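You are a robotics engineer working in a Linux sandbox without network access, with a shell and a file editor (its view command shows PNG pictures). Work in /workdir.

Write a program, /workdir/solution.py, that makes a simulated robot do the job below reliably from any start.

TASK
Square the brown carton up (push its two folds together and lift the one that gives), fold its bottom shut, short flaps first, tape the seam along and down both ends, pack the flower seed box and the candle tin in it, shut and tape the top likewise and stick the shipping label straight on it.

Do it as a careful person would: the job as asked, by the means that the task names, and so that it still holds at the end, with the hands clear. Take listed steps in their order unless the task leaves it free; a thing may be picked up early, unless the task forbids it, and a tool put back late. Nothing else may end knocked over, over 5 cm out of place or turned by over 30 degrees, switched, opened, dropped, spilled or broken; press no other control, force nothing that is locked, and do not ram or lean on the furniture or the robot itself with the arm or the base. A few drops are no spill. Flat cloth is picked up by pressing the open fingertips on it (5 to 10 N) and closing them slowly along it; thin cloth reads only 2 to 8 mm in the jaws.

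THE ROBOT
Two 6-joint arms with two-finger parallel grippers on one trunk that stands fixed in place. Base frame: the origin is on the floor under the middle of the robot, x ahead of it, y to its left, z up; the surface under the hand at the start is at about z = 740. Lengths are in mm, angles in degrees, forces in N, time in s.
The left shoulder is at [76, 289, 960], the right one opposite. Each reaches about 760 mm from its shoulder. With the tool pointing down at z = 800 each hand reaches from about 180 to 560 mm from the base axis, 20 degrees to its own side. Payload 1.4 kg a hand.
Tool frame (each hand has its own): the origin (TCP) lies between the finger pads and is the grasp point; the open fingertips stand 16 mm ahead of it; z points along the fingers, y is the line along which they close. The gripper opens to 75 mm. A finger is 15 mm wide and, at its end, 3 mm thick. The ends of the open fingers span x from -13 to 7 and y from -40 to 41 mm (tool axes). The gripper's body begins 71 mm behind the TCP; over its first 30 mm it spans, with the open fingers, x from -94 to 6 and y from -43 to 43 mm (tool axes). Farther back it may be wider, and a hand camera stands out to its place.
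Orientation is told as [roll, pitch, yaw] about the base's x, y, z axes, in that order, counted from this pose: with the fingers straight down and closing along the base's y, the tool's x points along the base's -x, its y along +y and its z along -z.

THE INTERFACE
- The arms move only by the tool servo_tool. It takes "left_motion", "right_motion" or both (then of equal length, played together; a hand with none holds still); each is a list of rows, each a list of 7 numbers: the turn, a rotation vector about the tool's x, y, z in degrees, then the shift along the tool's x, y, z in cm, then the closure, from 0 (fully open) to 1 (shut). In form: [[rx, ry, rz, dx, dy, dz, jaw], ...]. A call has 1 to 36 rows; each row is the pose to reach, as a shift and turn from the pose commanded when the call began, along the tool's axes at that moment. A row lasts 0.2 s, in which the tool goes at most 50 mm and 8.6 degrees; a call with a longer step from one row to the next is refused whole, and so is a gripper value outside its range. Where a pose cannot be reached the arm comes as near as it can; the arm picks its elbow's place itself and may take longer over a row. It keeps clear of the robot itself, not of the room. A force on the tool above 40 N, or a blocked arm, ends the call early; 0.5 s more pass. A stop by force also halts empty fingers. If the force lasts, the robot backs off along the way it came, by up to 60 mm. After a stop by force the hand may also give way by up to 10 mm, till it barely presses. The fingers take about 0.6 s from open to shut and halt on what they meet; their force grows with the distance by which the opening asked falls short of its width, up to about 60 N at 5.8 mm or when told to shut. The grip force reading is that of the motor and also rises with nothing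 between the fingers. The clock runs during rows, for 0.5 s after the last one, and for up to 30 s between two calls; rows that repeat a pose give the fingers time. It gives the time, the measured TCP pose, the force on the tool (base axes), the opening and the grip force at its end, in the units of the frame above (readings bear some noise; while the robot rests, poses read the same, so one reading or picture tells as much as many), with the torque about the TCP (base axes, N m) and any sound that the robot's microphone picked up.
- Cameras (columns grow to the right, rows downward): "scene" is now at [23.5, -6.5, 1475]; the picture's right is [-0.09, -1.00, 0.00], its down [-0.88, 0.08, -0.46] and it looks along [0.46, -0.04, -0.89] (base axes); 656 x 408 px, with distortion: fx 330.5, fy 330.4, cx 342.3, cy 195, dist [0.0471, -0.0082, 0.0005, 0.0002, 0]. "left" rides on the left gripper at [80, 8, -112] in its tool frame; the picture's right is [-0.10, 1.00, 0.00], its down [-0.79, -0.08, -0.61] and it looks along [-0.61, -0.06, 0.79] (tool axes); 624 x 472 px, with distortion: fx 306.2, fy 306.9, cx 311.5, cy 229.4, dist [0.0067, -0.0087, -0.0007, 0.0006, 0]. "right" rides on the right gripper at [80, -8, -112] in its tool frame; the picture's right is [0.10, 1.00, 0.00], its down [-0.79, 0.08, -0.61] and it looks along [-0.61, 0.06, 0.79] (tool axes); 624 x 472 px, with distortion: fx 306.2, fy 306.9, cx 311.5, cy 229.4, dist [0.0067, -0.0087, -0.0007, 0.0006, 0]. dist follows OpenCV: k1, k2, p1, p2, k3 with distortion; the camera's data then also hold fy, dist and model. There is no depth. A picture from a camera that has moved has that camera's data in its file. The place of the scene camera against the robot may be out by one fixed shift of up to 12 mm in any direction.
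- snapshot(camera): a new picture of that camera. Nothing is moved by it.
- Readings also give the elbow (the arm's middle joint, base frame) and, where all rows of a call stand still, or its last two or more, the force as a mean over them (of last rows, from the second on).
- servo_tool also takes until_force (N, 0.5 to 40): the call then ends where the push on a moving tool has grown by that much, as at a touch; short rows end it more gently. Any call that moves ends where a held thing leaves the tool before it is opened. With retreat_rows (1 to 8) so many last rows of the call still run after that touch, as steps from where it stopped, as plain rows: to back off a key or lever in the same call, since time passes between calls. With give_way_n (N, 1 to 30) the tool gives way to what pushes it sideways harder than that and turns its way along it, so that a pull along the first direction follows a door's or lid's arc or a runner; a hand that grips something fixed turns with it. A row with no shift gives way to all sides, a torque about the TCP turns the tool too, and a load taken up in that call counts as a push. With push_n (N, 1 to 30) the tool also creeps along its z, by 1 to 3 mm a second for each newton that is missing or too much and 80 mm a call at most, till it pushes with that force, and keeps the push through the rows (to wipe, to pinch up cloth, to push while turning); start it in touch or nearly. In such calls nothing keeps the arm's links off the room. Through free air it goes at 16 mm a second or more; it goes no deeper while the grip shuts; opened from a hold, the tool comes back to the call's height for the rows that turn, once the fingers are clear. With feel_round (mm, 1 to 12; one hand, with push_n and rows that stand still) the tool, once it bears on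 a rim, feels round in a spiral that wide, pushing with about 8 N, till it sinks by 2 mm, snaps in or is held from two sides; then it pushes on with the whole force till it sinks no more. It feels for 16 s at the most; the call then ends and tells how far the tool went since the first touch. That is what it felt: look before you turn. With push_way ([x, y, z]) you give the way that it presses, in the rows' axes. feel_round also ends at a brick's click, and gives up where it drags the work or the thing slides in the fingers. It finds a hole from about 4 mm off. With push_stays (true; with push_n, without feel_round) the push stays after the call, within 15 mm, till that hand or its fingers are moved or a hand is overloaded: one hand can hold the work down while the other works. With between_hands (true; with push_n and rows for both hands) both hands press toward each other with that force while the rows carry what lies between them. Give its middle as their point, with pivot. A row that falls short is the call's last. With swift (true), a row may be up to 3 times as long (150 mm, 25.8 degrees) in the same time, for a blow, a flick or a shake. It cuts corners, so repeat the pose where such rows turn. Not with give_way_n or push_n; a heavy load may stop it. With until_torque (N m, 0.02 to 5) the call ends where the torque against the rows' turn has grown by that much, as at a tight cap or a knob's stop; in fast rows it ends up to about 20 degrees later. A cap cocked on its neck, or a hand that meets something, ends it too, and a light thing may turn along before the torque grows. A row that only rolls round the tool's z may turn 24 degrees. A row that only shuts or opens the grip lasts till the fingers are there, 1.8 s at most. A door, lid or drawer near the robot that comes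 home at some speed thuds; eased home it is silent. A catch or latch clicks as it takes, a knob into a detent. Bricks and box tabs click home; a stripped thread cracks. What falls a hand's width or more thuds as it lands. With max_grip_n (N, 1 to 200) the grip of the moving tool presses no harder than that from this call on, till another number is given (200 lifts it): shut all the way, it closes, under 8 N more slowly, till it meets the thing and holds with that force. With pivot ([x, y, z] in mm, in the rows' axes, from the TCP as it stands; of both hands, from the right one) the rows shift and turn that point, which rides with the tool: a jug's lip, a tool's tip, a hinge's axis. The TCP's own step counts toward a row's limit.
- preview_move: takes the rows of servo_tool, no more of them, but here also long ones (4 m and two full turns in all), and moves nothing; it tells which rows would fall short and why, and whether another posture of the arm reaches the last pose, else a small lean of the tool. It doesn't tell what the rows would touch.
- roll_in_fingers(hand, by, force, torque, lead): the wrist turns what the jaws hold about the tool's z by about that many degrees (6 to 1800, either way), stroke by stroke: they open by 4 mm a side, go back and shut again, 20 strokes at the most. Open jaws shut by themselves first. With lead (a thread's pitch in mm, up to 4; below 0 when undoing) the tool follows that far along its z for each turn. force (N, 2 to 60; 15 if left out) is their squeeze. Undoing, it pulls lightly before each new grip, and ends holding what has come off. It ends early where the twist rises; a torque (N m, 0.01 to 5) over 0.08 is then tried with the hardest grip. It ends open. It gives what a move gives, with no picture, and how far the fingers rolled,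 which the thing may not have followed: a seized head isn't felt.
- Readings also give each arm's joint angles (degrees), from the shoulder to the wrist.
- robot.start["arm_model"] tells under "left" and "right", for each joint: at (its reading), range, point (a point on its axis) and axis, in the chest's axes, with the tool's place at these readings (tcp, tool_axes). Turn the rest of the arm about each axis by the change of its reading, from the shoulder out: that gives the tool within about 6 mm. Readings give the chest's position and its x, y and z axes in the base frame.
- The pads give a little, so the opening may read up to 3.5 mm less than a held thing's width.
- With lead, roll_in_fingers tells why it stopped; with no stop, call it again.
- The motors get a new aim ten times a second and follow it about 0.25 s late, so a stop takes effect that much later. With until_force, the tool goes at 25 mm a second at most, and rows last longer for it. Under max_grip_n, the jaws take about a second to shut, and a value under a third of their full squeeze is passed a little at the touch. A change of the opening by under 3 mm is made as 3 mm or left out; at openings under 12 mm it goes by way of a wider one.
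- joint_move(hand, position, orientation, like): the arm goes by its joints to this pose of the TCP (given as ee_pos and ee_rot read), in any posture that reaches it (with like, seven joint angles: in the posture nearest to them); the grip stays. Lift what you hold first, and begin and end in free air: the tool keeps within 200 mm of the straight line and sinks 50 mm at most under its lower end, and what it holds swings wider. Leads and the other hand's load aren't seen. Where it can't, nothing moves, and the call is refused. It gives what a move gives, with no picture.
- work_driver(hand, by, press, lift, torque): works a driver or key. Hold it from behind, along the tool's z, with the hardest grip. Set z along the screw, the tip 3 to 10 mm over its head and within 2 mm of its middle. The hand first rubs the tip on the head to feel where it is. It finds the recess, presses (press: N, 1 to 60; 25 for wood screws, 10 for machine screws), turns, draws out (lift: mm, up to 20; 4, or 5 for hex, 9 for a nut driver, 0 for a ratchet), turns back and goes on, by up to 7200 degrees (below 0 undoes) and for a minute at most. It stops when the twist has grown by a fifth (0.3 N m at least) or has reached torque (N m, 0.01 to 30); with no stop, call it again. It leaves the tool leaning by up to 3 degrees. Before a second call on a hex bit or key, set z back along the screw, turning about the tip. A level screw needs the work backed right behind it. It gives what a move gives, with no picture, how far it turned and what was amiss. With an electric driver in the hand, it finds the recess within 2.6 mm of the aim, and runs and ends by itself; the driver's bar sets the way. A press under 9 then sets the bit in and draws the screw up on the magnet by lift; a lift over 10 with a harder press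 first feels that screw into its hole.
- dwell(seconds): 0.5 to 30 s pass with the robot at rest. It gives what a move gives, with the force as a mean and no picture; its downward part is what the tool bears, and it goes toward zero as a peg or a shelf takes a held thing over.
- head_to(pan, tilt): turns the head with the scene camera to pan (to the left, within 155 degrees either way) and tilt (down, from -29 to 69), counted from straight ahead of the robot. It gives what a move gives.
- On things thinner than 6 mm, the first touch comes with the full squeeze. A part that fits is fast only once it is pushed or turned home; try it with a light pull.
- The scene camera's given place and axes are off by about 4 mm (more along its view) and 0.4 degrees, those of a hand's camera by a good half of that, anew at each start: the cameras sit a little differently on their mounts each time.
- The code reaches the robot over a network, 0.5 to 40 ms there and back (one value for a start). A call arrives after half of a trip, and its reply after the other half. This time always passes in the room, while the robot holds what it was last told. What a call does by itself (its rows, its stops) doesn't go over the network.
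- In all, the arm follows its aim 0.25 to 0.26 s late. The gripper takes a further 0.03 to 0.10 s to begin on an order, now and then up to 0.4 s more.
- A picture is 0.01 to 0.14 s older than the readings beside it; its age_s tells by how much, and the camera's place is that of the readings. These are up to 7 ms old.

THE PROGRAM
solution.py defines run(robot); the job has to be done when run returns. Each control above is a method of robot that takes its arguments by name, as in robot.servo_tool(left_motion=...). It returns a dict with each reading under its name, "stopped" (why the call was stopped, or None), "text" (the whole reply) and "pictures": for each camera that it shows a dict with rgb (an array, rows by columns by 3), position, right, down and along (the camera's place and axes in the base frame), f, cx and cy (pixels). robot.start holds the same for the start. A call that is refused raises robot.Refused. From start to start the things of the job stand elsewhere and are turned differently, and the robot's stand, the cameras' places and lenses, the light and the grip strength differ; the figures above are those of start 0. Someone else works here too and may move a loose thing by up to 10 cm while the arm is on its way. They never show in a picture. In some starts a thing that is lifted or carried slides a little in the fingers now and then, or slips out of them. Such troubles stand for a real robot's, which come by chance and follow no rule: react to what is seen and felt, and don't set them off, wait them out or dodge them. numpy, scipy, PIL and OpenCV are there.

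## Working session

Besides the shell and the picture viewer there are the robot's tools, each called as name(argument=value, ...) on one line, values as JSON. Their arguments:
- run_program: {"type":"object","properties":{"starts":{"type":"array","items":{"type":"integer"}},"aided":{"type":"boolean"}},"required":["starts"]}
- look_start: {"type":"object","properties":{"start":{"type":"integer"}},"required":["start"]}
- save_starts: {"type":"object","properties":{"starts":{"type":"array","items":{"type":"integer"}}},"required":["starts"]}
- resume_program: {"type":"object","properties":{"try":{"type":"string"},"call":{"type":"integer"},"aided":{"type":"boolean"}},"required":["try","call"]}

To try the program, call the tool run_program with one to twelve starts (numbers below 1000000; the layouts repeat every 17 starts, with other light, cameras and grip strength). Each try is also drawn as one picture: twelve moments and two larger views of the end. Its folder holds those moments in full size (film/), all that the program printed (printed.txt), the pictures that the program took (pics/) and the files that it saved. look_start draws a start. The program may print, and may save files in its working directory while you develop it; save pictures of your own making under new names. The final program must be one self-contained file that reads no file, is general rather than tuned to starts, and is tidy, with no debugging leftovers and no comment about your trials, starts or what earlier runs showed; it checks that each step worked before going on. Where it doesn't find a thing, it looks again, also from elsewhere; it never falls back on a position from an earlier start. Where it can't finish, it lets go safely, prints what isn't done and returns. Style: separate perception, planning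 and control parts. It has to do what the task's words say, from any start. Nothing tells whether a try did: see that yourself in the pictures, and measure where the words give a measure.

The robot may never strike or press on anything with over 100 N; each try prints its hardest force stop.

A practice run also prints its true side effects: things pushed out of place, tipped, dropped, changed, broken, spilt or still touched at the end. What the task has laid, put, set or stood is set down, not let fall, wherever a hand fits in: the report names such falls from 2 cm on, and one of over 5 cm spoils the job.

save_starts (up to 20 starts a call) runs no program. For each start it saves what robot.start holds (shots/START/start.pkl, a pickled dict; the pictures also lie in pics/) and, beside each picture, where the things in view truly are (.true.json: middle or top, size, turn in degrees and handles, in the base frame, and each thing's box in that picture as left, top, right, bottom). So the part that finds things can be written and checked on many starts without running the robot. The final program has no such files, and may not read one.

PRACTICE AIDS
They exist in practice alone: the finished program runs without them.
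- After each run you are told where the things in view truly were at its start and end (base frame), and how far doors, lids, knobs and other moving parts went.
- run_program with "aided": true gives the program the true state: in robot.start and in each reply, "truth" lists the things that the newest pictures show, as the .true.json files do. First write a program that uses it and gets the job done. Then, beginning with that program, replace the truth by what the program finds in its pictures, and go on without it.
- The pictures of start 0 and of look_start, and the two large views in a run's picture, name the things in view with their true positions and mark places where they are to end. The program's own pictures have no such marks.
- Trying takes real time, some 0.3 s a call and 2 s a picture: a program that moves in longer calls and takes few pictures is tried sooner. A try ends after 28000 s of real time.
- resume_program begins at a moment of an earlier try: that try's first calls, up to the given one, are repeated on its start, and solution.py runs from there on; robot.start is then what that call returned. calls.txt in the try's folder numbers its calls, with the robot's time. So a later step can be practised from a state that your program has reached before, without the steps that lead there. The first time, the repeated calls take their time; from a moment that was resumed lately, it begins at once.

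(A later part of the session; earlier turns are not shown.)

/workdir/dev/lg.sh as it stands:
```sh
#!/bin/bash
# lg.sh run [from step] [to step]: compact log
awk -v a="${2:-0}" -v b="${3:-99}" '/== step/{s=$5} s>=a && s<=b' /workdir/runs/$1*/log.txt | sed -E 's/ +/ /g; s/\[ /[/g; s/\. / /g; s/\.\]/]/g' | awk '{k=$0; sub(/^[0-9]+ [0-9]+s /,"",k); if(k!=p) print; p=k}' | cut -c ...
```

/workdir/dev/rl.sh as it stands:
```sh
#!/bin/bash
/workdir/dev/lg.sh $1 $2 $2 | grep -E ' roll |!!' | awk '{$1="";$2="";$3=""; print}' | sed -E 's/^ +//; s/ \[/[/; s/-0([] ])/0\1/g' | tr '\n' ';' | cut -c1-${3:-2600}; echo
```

run_program(starts=[53,54,44,48,49,50,47,39], aided=true)

```text
start 53: the program ran to its end; ended at 1249 s after 1220 calls; force stops 0; side effects: none; picture: runs/081_start53/film.png
truly, at the start (base frame, mm): brown carton middle [465.0, -229.0, 742.0], turned -93.0 degrees; flower seed box middle [363.0, 52.0, 760.0], turned -86.0 degrees; brown carton inside top [421.0, -227.0, 818.0], turned -93.0 degrees; candle tin middle [465.0, 140.0, 761.0], turned -118.0 degrees; shipping label middle [617.0, 58.0, 815.0], turned -114.0 degrees; brown carton left bottom flap middle [382.0, -190.0, 748.0], turned to 0.0 degrees (shut 90.0, open 0.0); brown carton front bottom flap middle [377.0, -225.0, 742.0], turned to 0.0 degrees (shut 90.0, open 0.0); brown carton left wall middle [467.0, -194.0, 748.0], turned to 2.0 degrees (shut 90.0, open 0.0); brown carton back bottom flap middle [370.0, -375.0, 751.0], turned to 0.0 degrees (shut 90.0, open 0.0); brown carton left top flap middle [552.0, -198.0, 748.0], turned to 0.0 degrees (shut 90.0, open 0.0); brown carton front top flap middle [554.0, -233.0, 742.0], turned to 0.0 degrees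 (shut 90.0, open 0.0); brown carton back wall middle [459.0, -379.0, 751.0], turned to 178.0 degrees (shut 90.0, open 0.0); spare tape roll middle [435.0, 255.0, 764.0], turned -90.0 degrees; brown carton back top flap middle [548.0, -383.0, 751.0], turned to 0.0 degrees (shut 90.0, open 0.0); label feeder middle [641.0, 48.0, 777.0], turned -114.0 degrees; leaflet middle [770.0, -277.0, 873.0], turned -84.0 degrees
truly, at the end (base frame, mm): brown carton middle [432.0, -189.0, 792.0], turned -165.0 degrees; shipping label middle [410.0, -83.0, 845.0], turned -74.0 degrees; spare tape roll middle [435.0, 255.0, 764.0], turned -90.0 degrees; brown carton right wall middle [306.0, -143.0, 792.0], turned to 91.5 degrees (shut 90.0, open 0.0); brown carton right top flap middle [344.0, -135.0, 839.0], turned to 90.0 degrees (shut 90.0, open 0.0); brown carton back wall middle [396.0, -40.0, 792.0], turned to 88.5 degrees (shut 90.0, open 0.0); brown carton back top flap middle [406.0, -76.0, 843.0], turned to 90.3 degrees (shut 90.0, open 0.0)
truly, parts that move: brown carton left bottom flap turns from 90 (shut) to 0 (open) degrees: 0 at the start, 0 to 146.3 on the way, 89.7 at the end; brown carton front bottom flap turns from 90 (shut) to 0 (open) degrees: 0 at the start, -0.4 to 90.3 on the way, 90 at the end; brown carton left wall turns from 90 (shut) to 0 (open) degrees: 2 at the start, 2 to 135 on the way, 91.5 at the end; brown carton back bottom flap turns from 90 (shut) to 0 (open) degrees: 0 at the start, -14.4 to 90.3 on the way, 90 at the end; brown carton left top flap turns from 90 (shut) to 0 (open) degrees: 0 at the start, 0 to 147 on the way, 90 at the end; brown carton front top flap turns from 90 (shut) to 0 (open) degrees: 0 at the start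, -0.7 to 90.3 on the way, 90.2 at the end; brown carton back wall turns from 90 (shut) to 0 (open) degrees: 178 at the start, 45 to 178 on the way, 88.5 at the end; brown carton back top flap turns from 90 (shut) to 0 (open) degrees: 0 at the start, -0.4 to 90.3 on the way, 90.3 at the end
[0:0] [1:6] [2:51] [3:51] [4:94] [5:94] [6:120] [7:165] [8:218] [9:244] [10:388] trouble: the tape gun is not between the fingers
[11:643] [12:711] [13:755] [14:795] [15:937] [16:1117] end [1220, 1249.0]

start 54: the program ran to its end; ended at 1169 s after 1110 calls; force stops 0; side effects: none; picture: runs/081_start54/film.png
truly, at the start (base frame, mm): brown carton middle [471.0, -235.0, 742.0], turned -85.0 degrees; flower seed box middle [350.0, -44.0, 760.0], turned -15.0 degrees; brown carton inside top [427.0, -239.0, 818.0], turned -85.0 degrees; candle tin middle [468.0, 21.0, 761.0], turned -20.0 degrees; shipping label middle [577.0, -19.0, 815.0], turned -89.0 degrees; brown carton left bottom flap middle [383.0, -208.0, 748.0], turned to 0.0 degrees (shut 90.0, open 0.0); brown carton front bottom flap middle [383.0, -243.0, 742.0], turned to 0.0 degrees (shut 90.0, open 0.0); spare tape roll middle [385.0, 305.0, 764.0], turned -90.0 degrees; brown carton left wall middle [468.0, -200.0, 748.0], turned to 2.0 degrees (shut 90.0, open 0.0); brown carton back bottom flap middle [396.0, -392.0, 751.0], turned to 0.0 degrees (shut 90.0, open 0.0); brown carton back wall middle [485.0, -384.0, 751.0], turned to 178.0 degrees (shut 90.0, open 0.0); brown carton left top flap middle [553.0, -192.0, 748.0], turned to 0.0 degrees (shut 90.0, open 0.0); brown carton front top flap middle [560.0, -227.0, 742.0], turned to 0.0 degrees (shut 90.0, open 0.0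); brown carton back top flap middle [573.0, -376.0, 751.0], turned to 0.0 degrees (shut 90.0, open 0.0); spare printer roll middle [605.0, 275.0, 780.0], turned -90.0 degrees; label feeder middle [603.0, -19.0, 777.0], turned -89.0 degrees
truly, at the end (base frame, mm): brown carton middle [432.0, -247.0, 792.0], turned -174.0 degrees; candle tin middle [409.0, -144.0, 766.0], turned -38.0 degrees; shipping label middle [433.0, -197.0, 845.0], turned -84.0 degrees; spare tape roll middle [385.0, 305.0, 764.0], turned -90.0 degrees; green tape gun middle [497.0, -632.0, 769.0], turned 4.0 degrees; brown carton right top flap middle [350.0, -177.0, 839.0], turned to 90.0 degrees (shut 90.0, open 0.0); brown carton right wall middle [312.0, -182.0, 792.0], turned to 88.7 degrees (shut 90.0, open 0.0); brown carton front top flap middle [428.0, -209.0, 843.0], turned to 90.3 degrees (shut 90.0, open 0.0); spare tape roll middle [465.0, -805.0, 764.0], turned -90.0 degrees; spare printer roll middle [605.0, 275.0, 780.0], turned -90.0 degrees
truly, parts that move: brown carton left bottom flap turns from 90 (shut) to 0 (open) degrees: 0 at the start, 0 to 149.4 on the way, 89.7 at the end; brown carton front bottom flap turns from 90 (shut) to 0 (open) degrees: 0 at the start, -1 to 90.3 on the way, 90 at the end; brown carton left wall turns from 90 (shut) to 0 (open) degrees: 2 at the start, 2 to 135 on the way, 88.7 at the end; brown carton back bottom flap turns from 90 (shut) to 0 (open) degrees: 0 at the start, -12.5 to 90.3 on the way, 90.2 at the end; brown carton back wall turns from 90 (shut) to 0 (open) degrees: 178 at the start, 45 to 178 on the way, 91.3 at the end; brown carton left top flap turns from 90 (shut) to 0 (open) degrees: 0 at the start, 0 to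 143.7 on the way, 90 at the end; brown carton front top flap turns from 90 (shut) to 0 (open) degrees: 0 at the start, -0.2 to 90.3 on the way, 90.3 at the end; brown carton back top flap turns from 90 (shut) to 0 (open) degrees: 0 at the start, -6.5 to 90.3 on the way, 90.3 at the end
[0:0] [1:6] [2:54] [3:54] [4:89] [5:132] [6:158] [7:204] [8:257] [9:281] [10:411] [11:588] [12:650] [13:699] [14:741] [15:901] [16:1071] trouble: the left arm has no free way
end [1109, 1168.5]

start 44: the program ran to its end; ended at 846 s after 707 calls; force stops 1, the hardest at 40 N; side effects: none; picture: runs/081_start44/film.png
truly, at the start (base frame, mm): brown carton middle [335.0, -187.0, 742.0], turned -99.0 degrees; flower seed box middle [255.0, 47.0, 760.0], turned 131.0 degrees; brown carton inside top [291.0, -179.0, 818.0], turned -99.0 degrees; candle tin middle [417.0, 144.0, 761.0], turned 163.0 degrees; shipping label middle [525.0, 116.0, 815.0], turned -76.0 degrees; spare tape roll middle [335.0, 355.0, 764.0], turned -90.0 degrees; brown carton left bottom flap middle [257.0, -138.0, 748.0], turned to 0.0 degrees (shut 90.0, open 0.0); brown carton left wall middle [341.0, -152.0, 748.0], turned to 2.0 degrees (shut 90.0, open 0.0); brown carton front bottom flap middle [248.0, -172.0, 742.0], turned to 0.0 degrees (shut 90.0, open 0.0); brown carton left top flap middle [425.0, -165.0, 748.0], turned to 0.0 degrees (shut 90.0, open 0.0); brown carton front top flap middle [423.0, -201.0, 742.0], turned to 0.0 degrees (shut 90.0, open 0.0); brown carton back bottom flap middle [224.0, -320.0, 751.0], turned to 0.0 degrees (shut 90.0, open 0.0); brown carton back wall middle [312.0, -334.0, 751.0], turned to 178.0 degrees (shut 90.0, open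 0.0); brown carton back top flap middle [399.0, -349.0, 751.0], turned to 0.0 degrees (shut 90.0, open 0.0); spare printer roll middle [555.0, 325.0, 780.0], turned -90.0 degrees; label feeder middle [550.0, 122.0, 777.0], turned -76.0 degrees
truly, at the end (base frame, mm): brown carton middle [417.0, -64.0, 866.0], turned -178.0 degrees; flower seed box middle [365.0, 241.0, 760.0], turned -178.0 degrees; brown carton inside top [420.0, -140.0, 911.0], turned -178.0 degrees; candle tin middle [259.0, 214.0, 761.0], turned -33.0 degrees; shipping label middle [525.0, 116.0, 815.0], turned -76.0 degrees; brown carton front bottom flap middle [418.0, -91.0, 944.0], turned to 45.9 degrees (shut 90.0, open 0.0); brown carton right bottom flap middle [344.0, -145.0, 915.0], turned to 86.8 degrees (shut 90.0, open 0.0); brown carton back bottom flap middle [419.0, -211.0, 955.0], turned to 9.4 degrees (shut 90.0, open 0.0); brown carton left bottom flap middle [492.0, -136.0, 914.0], turned to 88.2 degrees (shut 90.0, open 0.0); brown carton back wall middle [419.0, -217.0, 866.0], turned to 91.8 degrees (shut 90.0, open 0.0); brown carton right wall middle [306.0, -145.0, 866.0], turned to 88.2 degrees (shut 90.0, open 0.0); brown carton left wall middle [530.0, -136.0, 866.0], turned to 88.2 degrees (shut 90.0, open 0.0); brown carton front top flap middle [417.0, -64.0, 778.0], turned to 0.0 degrees (shut 90.0, open 0.0); brown carton right top flap middle [306.0, -145.0, 782.0], turned to 0.0 degrees (shut 90.0, open 0.0); brown carton back top flap middle [419.0, -217.0, 778.0], turned to 0.5 degrees (shut 90.0, open 0.0); brown carton left top flap middle [529.0, -136.0, 782.0], turned to 1.2 degrees (shut 90.0, open 0.0)
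truly, parts that move: brown carton left bottom flap turns from 90 (shut) to 0 (open) degrees: 0 at the start, -0.1 to 143.2 on the way, 88.2 at the end; brown carton left wall turns from 90 (shut) to 0 (open) degrees: 2 at the start, 2 to 135 on the way, 88.2 at the end; brown carton front bottom flap turns from 90 (shut) to 0 (open) degrees: 0 at the start, -3 to 87.3 on the way, 45.9 at the end; brown carton left top flap turns from 90 (shut) to 0 (open) degrees: 0 at the start, 0 to 10 on the way, 1.2 at the end; brown carton front top flap turns from 90 (shut) to 0 (open) degrees: 0 at the start, -0.1 to 11.6 on the way, 0 at the end; brown carton back bottom flap turns from 90 (shut) to 0 (open) degrees: 0 at the start, -12.1 to 40.4 on the way, 9.4 at the end; brown carton back wall turns from 90 (shut) to 0 (open) degrees: 178 at the start, 45 to 178 on the way, 91.8 at the end; brown carton back top flap turns from 90 (shut) to 0 (open) degrees: 0 at the start, -5.7 to 1.4 on the way, 0.5 at the end
[0:0] [1:6] [2:51] [3:51] [4:94] [5:139] [6:165] [7:211] trouble: stopped in row 5 (right hand): the force on the tool passed its limit at 40 N (the readings are from after the stop)
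[8:379] [9:405] trouble: the carton has been moved
trouble: the carton has been moved
not done: fold the bottom shut

start 48: the program ran to its end; ended at 1549 s after 1513 calls; force stops 0; side effects: wo gun is still touched; picture: runs/081_start48/film.png
truly, at the start (base frame, mm): flower seed box middle [502.0, 65.0, 760.0], turned -51.0 degrees; brown carton inside top [506.0, -318.0, 818.0], turned -115.0 degrees; candle tin middle [425.0, -84.0, 761.0], turned -43.0 degrees; shipping label middle [657.0, 19.0, 815.0], turned -95.0 degrees; brown carton front bottom flap middle [466.0, -300.0, 742.0], turned to 0.0 degrees (shut 90.0, open 0.0); brown carton left bottom flap middle [484.0, -270.0, 748.0], turned to 0.0 degrees (shut 90.0, open 0.0); brown carton back bottom flap middle [404.0, -436.0, 751.0], turned to 0.0 degrees (shut 90.0, open 0.0); brown carton right bottom flap middle [393.0, -470.0, 744.0], turned to -0.0 degrees (shut 90.0, open 0.0); brown carton left wall middle [561.0, -305.0, 748.0], turned to 2.0 degrees (shut 90.0, open 0.0); brown carton back wall middle [484.0, -473.0, 751.0], turned to 178.0 degrees (shut 90.0, open 0.0); spare tape roll middle [485.0, 255.0, 764.0], turned -90.0 degrees; brown carton left top flap middle [639.0, -340.0, 748.0], turned to 0.0 degrees (shut 90.0, open 0.0); brown carton front top flap middle [628.0, -374.0, 742.0], turned to 0.0 degrees (shut 90.0, open 0.0); brown carton back top flap middle [565.0, -510.0, 751.0], turned to 0.0 degrees (shut 90.0, open 0.0)
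truly, at the end (base frame, mm): brown carton middle [435.0, -210.0, 792.0], turned -169.0 degrees; candle tin middle [408.0, -113.0, 764.0], turned 163.0 degrees; shipping label middle [657.0, 19.0, 815.0], turned -95.0 degrees; green tape gun middle [191.0, -185.0, 892.0], turned 5.0 degrees; brown carton right wall middle [312.0, -156.0, 792.0], turned to 90.8 degrees (shut 90.0, open 0.0); brown carton right top flap middle [349.0, -149.0, 839.0], turned to 90.1 degrees (shut 90.0, open 0.0); brown carton front top flap middle [428.0, -172.0, 843.0], turned to 90.3 degrees (shut 90.0, open 0.0); brown carton back top flap middle [415.0, -96.0, 843.0], turned to 90.3 degrees (shut 90.0, open 0.0); brown carton back wall middle [407.0, -58.0, 792.0], turned to 89.2 degrees (shut 90.0, open 0.0); spare tape roll middle [485.0, 255.0, 764.0], turned -90.0 degrees; brown carton left top flap middle [493.0, -119.0, 839.0], turned to 90.0 degrees (shut 90.0, open 0.0); brown carton left wall middle [531.0, -112.0, 792.0], turned to 90.8 degrees (shut 90.0, open 0.0)
truly, parts that move: brown carton front bottom flap turns from 90 (shut) to 0 (open) degrees: 0 at the start, -0.8 to 90.3 on the way, 90 at the end; brown carton left bottom flap turns from 90 (shut) to 0 (open) degrees: 0 at the start, 0 to 146.7 on the way, 89.7 at the end; brown carton back bottom flap turns from 90 (shut) to 0 (open) degrees: 0 at the start, -15.1 to 90.3 on the way, 90.2 at the end; brown carton right bottom flap turns from 90 (shut) to 0 (open) degrees: -0 at the start, -0 to 143.9 on the way, 89.8 at the end; brown carton left wall turns from 90 (shut) to 0 (open) degrees: 2 at the start, 2 to 135 on the way, 90.8 at the end; brown carton back wall turns from 90 (shut) to 0 (open)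 degrees: 178 at the start, 45 to 178 on the way, 89.2 at the end; brown carton left top flap turns from 90 (shut) to 0 (open) degrees: 0 at the start, 0 to 142.2 on the way, 90 at the end; brown carton front top flap turns from 90 (shut) to 0 (open) degrees: 0 at the start, -0.1 to 90.3 on the way, 90.3 at the end
[0:0] [1:6] [2:51] [3:51] [4:131] [5:176] [6:222] [7:267] [8:316] [9:336] [10:474] [11:677] [12:753] [13:797] [14:838] [15:988] trouble: the right arm has no free way
trouble: the right arm has no free way
trouble: the right arm has no free way
trouble: the right arm has no free way
trouble: the right arm has no free way
trouble: stopped in row 1 (right hand): the arm was blocked (arm near the robot's body)
trouble: stopped in row 2 (right hand): the arm was blocked (arm near the robot's body)
trouble: the right arm has no free way
trouble: the right arm has no free way
trouble: the right arm has no free way
trouble: the right arm has no free way
trouble: the right arm has no free way
trouble: the right arm has no free way
trouble: the right arm has no free way
trouble: the right arm has no free way
trouble: the right arm has no free way
trouble: the right arm has no free way
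trouble: the right arm has no free way
not done: tape the top

start 49: the program ran to its end; ended at 896 s after 908 calls; force stops 0; side effects: none; picture: runs/081_start49/film.png
truly, at the start (base frame, mm): brown carton middle [369.0, -47.0, 742.0], turned -66.0 degrees; flower seed box middle [374.0, 279.0, 760.0], turned -20.0 degrees; brown carton inside top [329.0, -65.0, 818.0], turned -66.0 degrees; candle tin middle [447.0, 159.0, 761.0], turned -176.0 degrees; shipping label middle [537.0, 191.0, 815.0], turned -100.0 degrees; brown carton left bottom flap middle [277.0, -50.0, 748.0], turned to 0.0 degrees (shut 90.0, open 0.0); brown carton front bottom flap middle [288.0, -83.0, 742.0], turned to 0.0 degrees (shut 90.0, open 0.0); brown carton left wall middle [355.0, -15.0, 748.0], turned to 2.0 degrees (shut 90.0, open 0.0); brown carton back bottom flap middle [350.0, -220.0, 751.0], turned to 0.0 degrees (shut 90.0, open 0.0); brown carton back wall middle [431.0, -183.0, 751.0], turned to 178.0 degrees (shut 90.0, open 0.0); brown carton left top flap middle [432.0, 20.0, 748.0], turned to 0.0 degrees (shut 90.0, open 0.0); brown carton front top flap middle [450.0, -10.0, 742.0], turned to 0.0 degrees (shut 90.0, open 0.0); spare tape roll middle [385.0, 405.0, 764.0], turned -90.0 degrees; brown carton back top flap middle [512.0, -147.0, 751.0], turned to 0.0 degrees (shut 90.0, open 0.0); label feeder middle [563.0, 187.0, 777.0], turned -100.0 degrees; spare printer roll middle [605.0, 375.0, 780.0], turned -90.0 degrees
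truly, at the end (base frame, mm): brown carton middle [274.0, -68.0, 866.0], turned -179.0 degrees; flower seed box middle [374.0, 279.0, 760.0], turned -20.0 degrees; brown carton inside top [275.0, -145.0, 911.0], turned -179.0 degrees; candle tin middle [447.0, 159.0, 761.0], turned -176.0 degrees; shipping label middle [537.0, 191.0, 815.0], turned -100.0 degrees; spare tape roll middle [385.0, 405.0, 764.0], turned -90.0 degrees; brown carton back wall middle [274.0, -222.0, 866.0], turned to 91.0 degrees (shut 90.0, open 0.0); brown carton back bottom flap middle [273.0, -183.0, 917.0], turned to 90.3 degrees (shut 90.0, open 0.0); green tape gun middle [458.0, -530.0, 769.0], turned -9.0 degrees; brown carton back top flap middle [274.0, -221.0, 778.0], turned to 0.6 degrees (shut 90.0, open 0.0); brown carton right bottom flap middle [200.0, -147.0, 913.0], turned to 90.0 degrees (shut 90.0, open 0.0); spare tape roll middle [465.0, -705.0, 764.0], turned -90.0 degrees; brown carton right wall middle [162.0, -147.0, 866.0], turned to 89.0 degrees (shut 90.0, open 0.0); brown carton left bottom flap middle [347.0, -143.0, 913.0], turned to 90.0 degrees (shut 90.0, open 0.0); brown carton front bottom flap middle [274.0, -106.0, 917.0], turned to 90.3 degrees (shut 90.0, open 0.0); label feeder middle [563.0, 187.0, 777.0], turned -100.0 degrees
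truly, parts that move: brown carton left bottom flap turns from 90 (shut) to 0 (open) degrees: 0 at the start, 0 to 142.3 on the way, 90 at the end; brown carton front bottom flap turns from 90 (shut) to 0 (open) degrees: 0 at the start, -2.9 to 90.3 on the way, 90.3 at the end; brown carton left wall turns from 90 (shut) to 0 (open) degrees: 2 at the start, 2 to 135 on the way, 89 at the end; brown carton back bottom flap turns from 90 (shut) to 0 (open) degrees: 0 at the start, -13 to 90.3 on the way, 90.3 at the end; brown carton back wall turns from 90 (shut) to 0 (open) degrees: 178 at the start, 45 to 178 on the way, 91 at the end; brown carton left top flap turns from 90 (shut) to 0 (open) degrees: 0 at the start, 0 to 0 on the way, 0 at the end; brown carton front top flap turns from 90 (shut) to 0 (open) degrees: 0 at the start, -0.2 to 5.2 on the way, 1 at the end; brown carton back top flap turns from 90 (shut) to 0 (open) degrees: 0 at the start, -0.2 to 6.4 on the way, 0.6 at the end
[0:0] [1:6] [2:51] [3:51] [4:51] [5:51] [6:77] [7:123] [8:176] [9:198] [10:378] trouble: the tape does not come off the roll
[11:874] trouble: the right arm has no free way
trouble: the right arm has no free way
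trouble: the right arm has no free way
trouble: the right arm has no free way
trouble: the right arm has no free way
not done: turn the carton over

start 50: the program ran to its end; ended at 1255 s after 1193 calls; force stops 0; side effects: none; picture: runs/081_start50/film.png
truly, at the start (base frame, mm): brown carton middle [395.0, -209.0, 742.0], turned -89.0 degrees; flower seed box middle [259.0, -55.0, 760.0], turned -117.0 degrees; brown carton inside top [351.0, -210.0, 818.0], turned -89.0 degrees; candle tin middle [320.0, 46.0, 761.0], turned 178.0 degrees; shipping label middle [542.0, 20.0, 815.0], turned -58.0 degrees; brown carton back bottom flap middle [309.0, -360.0, 751.0], turned to 0.0 degrees (shut 90.0, open 0.0); brown carton back wall middle [397.0, -359.0, 751.0], turned to 178.0 degrees (shut 90.0, open 0.0); brown carton front bottom flap middle [306.0, -211.0, 742.0], turned to 0.0 degrees (shut 90.0, open 0.0); brown carton left bottom flap middle [310.0, -175.0, 748.0], turned to 0.0 degrees (shut 90.0, open 0.0); brown carton left wall middle [395.0, -174.0, 748.0], turned to 2.0 degrees (shut 90.0, open 0.0); brown carton back top flap middle [486.0, -358.0, 751.0], turned to 0.0 degrees (shut 90.0, open 0.0); brown carton front top flap middle [484.0, -208.0, 742.0], turned to 0.0 degrees (shut 90.0, open 0.0); brown carton left top flap middle [480.0, -173.0, 748.0], turned to 0.0 degrees (shut 90.0, open 0.0); spare tape roll middle [335.0, 255.0, 764.0], turned -90.0 degrees; leaflet middle [642.0, -290.0, 873.0], turned -96.0 degrees; label feeder middle [564.0, 34.0, 777.0], turned -58.0 degrees
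truly, at the end (base frame, mm): brown carton middle [435.0, -224.0, 792.0], turned -171.0 degrees; candle tin middle [404.0, -132.0, 767.0], turned -179.0 degrees; shipping label middle [431.0, -175.0, 845.0], turned -81.0 degrees; spare tape roll middle [335.0, 255.0, 764.0], turned -90.0 degrees; green tape gun middle [443.0, -634.0, 769.0], turned -4.0 degrees; spare printer roll middle [555.0, 225.0, 780.0], turned -90.0 degrees; brown carton right top flap middle [351.0, -161.0, 839.0], turned to 90.0 degrees (shut 90.0, open 0.0); brown carton right wall middle [313.0, -166.0, 792.0], turned to 91.4 degrees (shut 90.0, open 0.0); brown carton front top flap middle [428.0, -186.0, 843.0], turned to 90.3 degrees (shut 90.0, open 0.0)
truly, parts that move: brown carton back bottom flap turns from 90 (shut) to 0 (open) degrees: 0 at the start, -13 to 90.3 on the way, 90 at the end; brown carton back wall turns from 90 (shut) to 0 (open) degrees: 178 at the start, 45 to 178 on the way, 88.6 at the end; brown carton front bottom flap turns from 90 (shut) to 0 (open) degrees: 0 at the start, -0.4 to 90.3 on the way, 90 at the end; brown carton left bottom flap turns from 90 (shut) to 0 (open) degrees: 0 at the start, 0 to 148.4 on the way, 89.7 at the end; brown carton left wall turns from 90 (shut) to 0 (open) degrees: 2 at the start, 2 to 135 on the way, 91.4 at the end; brown carton back top flap turns from 90 (shut) to 0 (open) degrees: 0 at the start, -5 to 90.3 on the way, 90.3 at the end; brown carton front top flap turns from 90 (shut) to 0 (open) degrees: 0 at the start, -1.3 to 90.3 on the way, 90.3 at the end; brown carton left top flap turns from 90 (shut) to 0 (open) degrees: 0 at the start, 0 to 145.2 on the way, 90 at the end
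[0:0] [1:6] [2:52] [3:52] [4:90] [5:125] [6:169] [7:216] [8:295] [9:317] [10:449] [11:621] [12:687] [13:734] [14:778] [15:900] trouble: the right arm has no free way
[16:1088] end [1193, 1255.3]

start 47: the program ran to its end; ended at 764 s after 727 calls; force stops 0; side effects: none; picture: runs/081_start47/film.png
truly, at the start (base frame, mm): brown carton middle [389.0, -217.0, 742.0], turned -100.0 degrees; flower seed box middle [335.0, -7.0, 760.0], turned 78.0 degrees; brown carton inside top [345.0, -209.0, 818.0], turned -100.0 degrees; candle tin middle [301.0, 100.0, 761.0], turned -118.0 degrees; shipping label middle [536.0, 24.0, 815.0], turned -104.0 degrees; brown carton left wall middle [395.0, -182.0, 748.0], turned to 2.0 degrees (shut 90.0, open 0.0); brown carton front bottom flap middle [301.0, -201.0, 742.0], turned to 0.0 degrees (shut 90.0, open 0.0); brown carton left bottom flap middle [312.0, -167.0, 748.0], turned to 0.0 degrees (shut 90.0, open 0.0); brown carton back wall middle [362.0, -364.0, 751.0], turned to 178.0 degrees (shut 90.0, open 0.0); brown carton back bottom flap middle [275.0, -348.0, 751.0], turned to 0.0 degrees (shut 90.0, open 0.0); brown carton left top flap middle [479.0, -197.0, 748.0], turned to 0.0 degrees (shut 90.0, open 0.0); brown carton front top flap middle [476.0, -232.0, 742.0], turned to 0.0 degrees (shut 90.0, open 0.0); brown carton back top flap middle [450.0, -380.0, 751.0], turned to 0.0 degrees (shut 90.0, open 0.0); spare tape roll middle [385.0, 255.0, 764.0], turned -90.0 degrees; leaflet middle [674.0, -318.0, 873.0], turned -101.0 degrees; label feeder middle [561.0, 18.0, 777.0], turned -104.0 degrees
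truly, at the end (base frame, mm): brown carton middle [298.0, -80.0, 792.0], turned 4.0 degrees; flower seed box middle [404.0, 139.0, 760.0], turned -180.0 degrees; brown carton inside top [303.0, -157.0, 748.0], turned 4.0 degrees; candle tin middle [281.0, 200.0, 761.0], turned 96.0 degrees; shipping label middle [536.0, 24.0, 815.0], turned -104.0 degrees; spare tape roll middle [385.0, 255.0, 764.0], turned -90.0 degrees; brown carton back top flap middle [302.0, -233.0, 881.0], turned to 1.5 degrees (shut 90.0, open 0.0); brown carton back wall middle [302.0, -234.0, 792.0], turned to 87.9 degrees (shut 90.0, open 0.0); brown carton left top flap middle [189.0, -164.0, 877.0], turned to 1.3 degrees (shut 90.0, open 0.0); brown carton left wall middle [188.0, -164.0, 792.0], turned to 92.1 degrees (shut 90.0, open 0.0); green tape gun middle [482.0, -667.0, 769.0], turned -11.0 degrees; brown carton front top flap middle [298.0, -81.0, 881.0], turned to 1.2 degrees (shut 90.0, open 0.0); brown carton back bottom flap middle [300.0, -195.0, 742.0], turned to 90.2 degrees (shut 90.0, open 0.0); brown carton left bottom flap middle [227.0, -163.0, 746.0], turned to 89.9 degrees (shut 90.0, open 0.0); brown carton right top flap middle [408.0, -149.0, 877.0], turned to 5.2 degrees (shut 90.0, open 0.0)
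truly, parts that move: brown carton left wall turns from 90 (shut) to 0 (open) degrees: 2 at the start, 2 to 135 on the way, 92.1 at the end; brown carton front bottom flap turns from 90 (shut) to 0 (open) degrees: 0 at the start, -0.5 to 90.3 on the way, 90.2 at the end; brown carton left bottom flap turns from 90 (shut) to 0 (open) degrees: 0 at the start, 0 to 146.4 on the way, 89.9 at the end; brown carton back wall turns from 90 (shut) to 0 (open) degrees: 178 at the start, 45 to 178 on the way, 87.9 at the end; brown carton back bottom flap turns from 90 (shut) to 0 (open) degrees: 0 at the start, -14.1 to 90.3 on the way, 90.2 at the end; brown carton left top flap turns from 90 (shut) to 0 (open) degrees: 0 at the start, 0 to 11.1 on the way, 1.3 at the end; brown carton front top flap turns from 90 (shut) to 0 (open) degrees: 0 at the start, 0 to 4 on the way, 1.2 at the end; brown carton back top flap turns from 90 (shut) to 0 (open) degrees: 0 at the start, -4.2 to 2.8 on the way, 1.5 at the end
[0:0] [1:6] [2:51] [3:51] [4:90] [5:131] [6:157] [7:203] [8:252] [9:276] [10:422] [11:596] trouble: the right arm has no free way
trouble: the right arm has no free way
trouble: the right arm has no free way
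trouble: the right arm has no free way
trouble: the right arm has no free way
not done: turn the carton over

start 39: the program ran to its end; ended at 1395 s after 1322 calls; force stops 0; side effects: none; picture: runs/081_start39/film.png
truly, at the start (base frame, mm): brown carton middle [475.0, -182.0, 742.0], turned -65.0 degrees; flower seed box middle [421.0, 6.0, 760.0], turned 166.0 degrees; brown carton inside top [435.0, -201.0, 818.0], turned -65.0 degrees; candle tin middle [580.0, 129.0, 761.0], turned 157.0 degrees; shipping label middle [657.0, -62.0, 815.0], turned -60.0 degrees; brown carton left bottom flap middle [383.0, -186.0, 748.0], turned to 0.0 degrees (shut 90.0, open 0.0); brown carton front bottom flap middle [395.0, -220.0, 742.0], turned to 0.0 degrees (shut 90.0, open 0.0); brown carton left wall middle [460.0, -150.0, 748.0], turned to 2.0 degrees (shut 90.0, open 0.0); brown carton back bottom flap middle [459.0, -355.0, 751.0], turned to 0.0 degrees (shut 90.0, open 0.0); brown carton back wall middle [539.0, -317.0, 751.0], turned to 178.0 degrees (shut 90.0, open 0.0); brown carton left top flap middle [537.0, -114.0, 748.0], turned to 0.0 degrees (shut 90.0, open 0.0); brown carton front top flap middle [555.0, -144.0, 742.0], turned to 0.0 degrees (shut 90.0, open 0.0); spare tape roll middle [485.0, 255.0, 764.0], turned -90.0 degrees; brown carton back top flap middle [620.0, -279.0, 751.0], turned to 0.0 degrees (shut 90.0, open 0.0)
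truly, at the end (base frame, mm): brown carton middle [440.0, -45.0, 792.0], turned -173.0 degrees; candle tin middle [416.0, 48.0, 766.0], turned 1.0 degrees; shipping label middle [437.0, 14.0, 845.0], turned -82.0 degrees; brown carton back top flap middle [429.0, 70.0, 843.0], turned to 90.2 degrees (shut 90.0, open 0.0); brown carton right top flap middle [359.0, 21.0, 839.0], turned to 89.9 degrees (shut 90.0, open 0.0); brown carton back wall middle [424.0, 108.0, 792.0], turned to 88.6 degrees (shut 90.0, open 0.0); spare tape roll middle [485.0, 255.0, 764.0], turned -90.0 degrees; brown carton right wall middle [321.0, 18.0, 792.0], turned to 91.4 degrees (shut 90.0, open 0.0); brown carton back bottom flap middle [429.0, 70.0, 742.0], turned to 90.0 degrees (shut 90.0, open 0.0); brown carton front top flap middle [435.0, -7.0, 843.0], turned to 90.2 degrees (shut 90.0, open 0.0); brown carton left top flap middle [505.0, 41.0, 839.0], turned to 89.9 degrees (shut 90.0, open 0.0)
truly, parts that move: brown carton left bottom flap turns from 90 (shut) to 0 (open) degrees: 0 at the start, 0 to 143.1 on the way, 89.7 at the end; brown carton front bottom flap turns from 90 (shut) to 0 (open) degrees: 0 at the start, -1.2 to 90.3 on the way, 90 at the end; brown carton left wall turns from 90 (shut) to 0 (open) degrees: 2 at the start, 2 to 135 on the way, 91.4 at the end; brown carton back bottom flap turns from 90 (shut) to 0 (open) degrees: 0 at the start, -13.9 to 90.3 on the way, 90 at the end; brown carton back wall turns from 90 (shut) to 0 (open) degrees: 178 at the start, 45 to 178 on the way, 88.6 at the end; brown carton left top flap turns from 90 (shut) to 0 (open) degrees: 0 at the start, 0 to 147.2 on the way, 89.9 at the end; brown carton front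 top flap turns from 90 (shut) to 0 (open) degrees: 0 at the start, -0.2 to 90.3 on the way, 90.2 at the end; brown carton back top flap turns from 90 (shut) to 0 (open) degrees: 0 at the start, -0.7 to 90.3 on the way, 90.2 at the end
[0:0] [1:6] [2:52] [3:52] [4:89] [5:128] [6:154] [7:199] [8:274] [9:300] [10:432] [11:652] [12:722] [13:784] [14:828] [15:942] [16:1110] trouble: the left hand is held up by something
trouble: the left hand is held up by something
trouble: the left hand is held up by something
end [1322, 1395.1]
```

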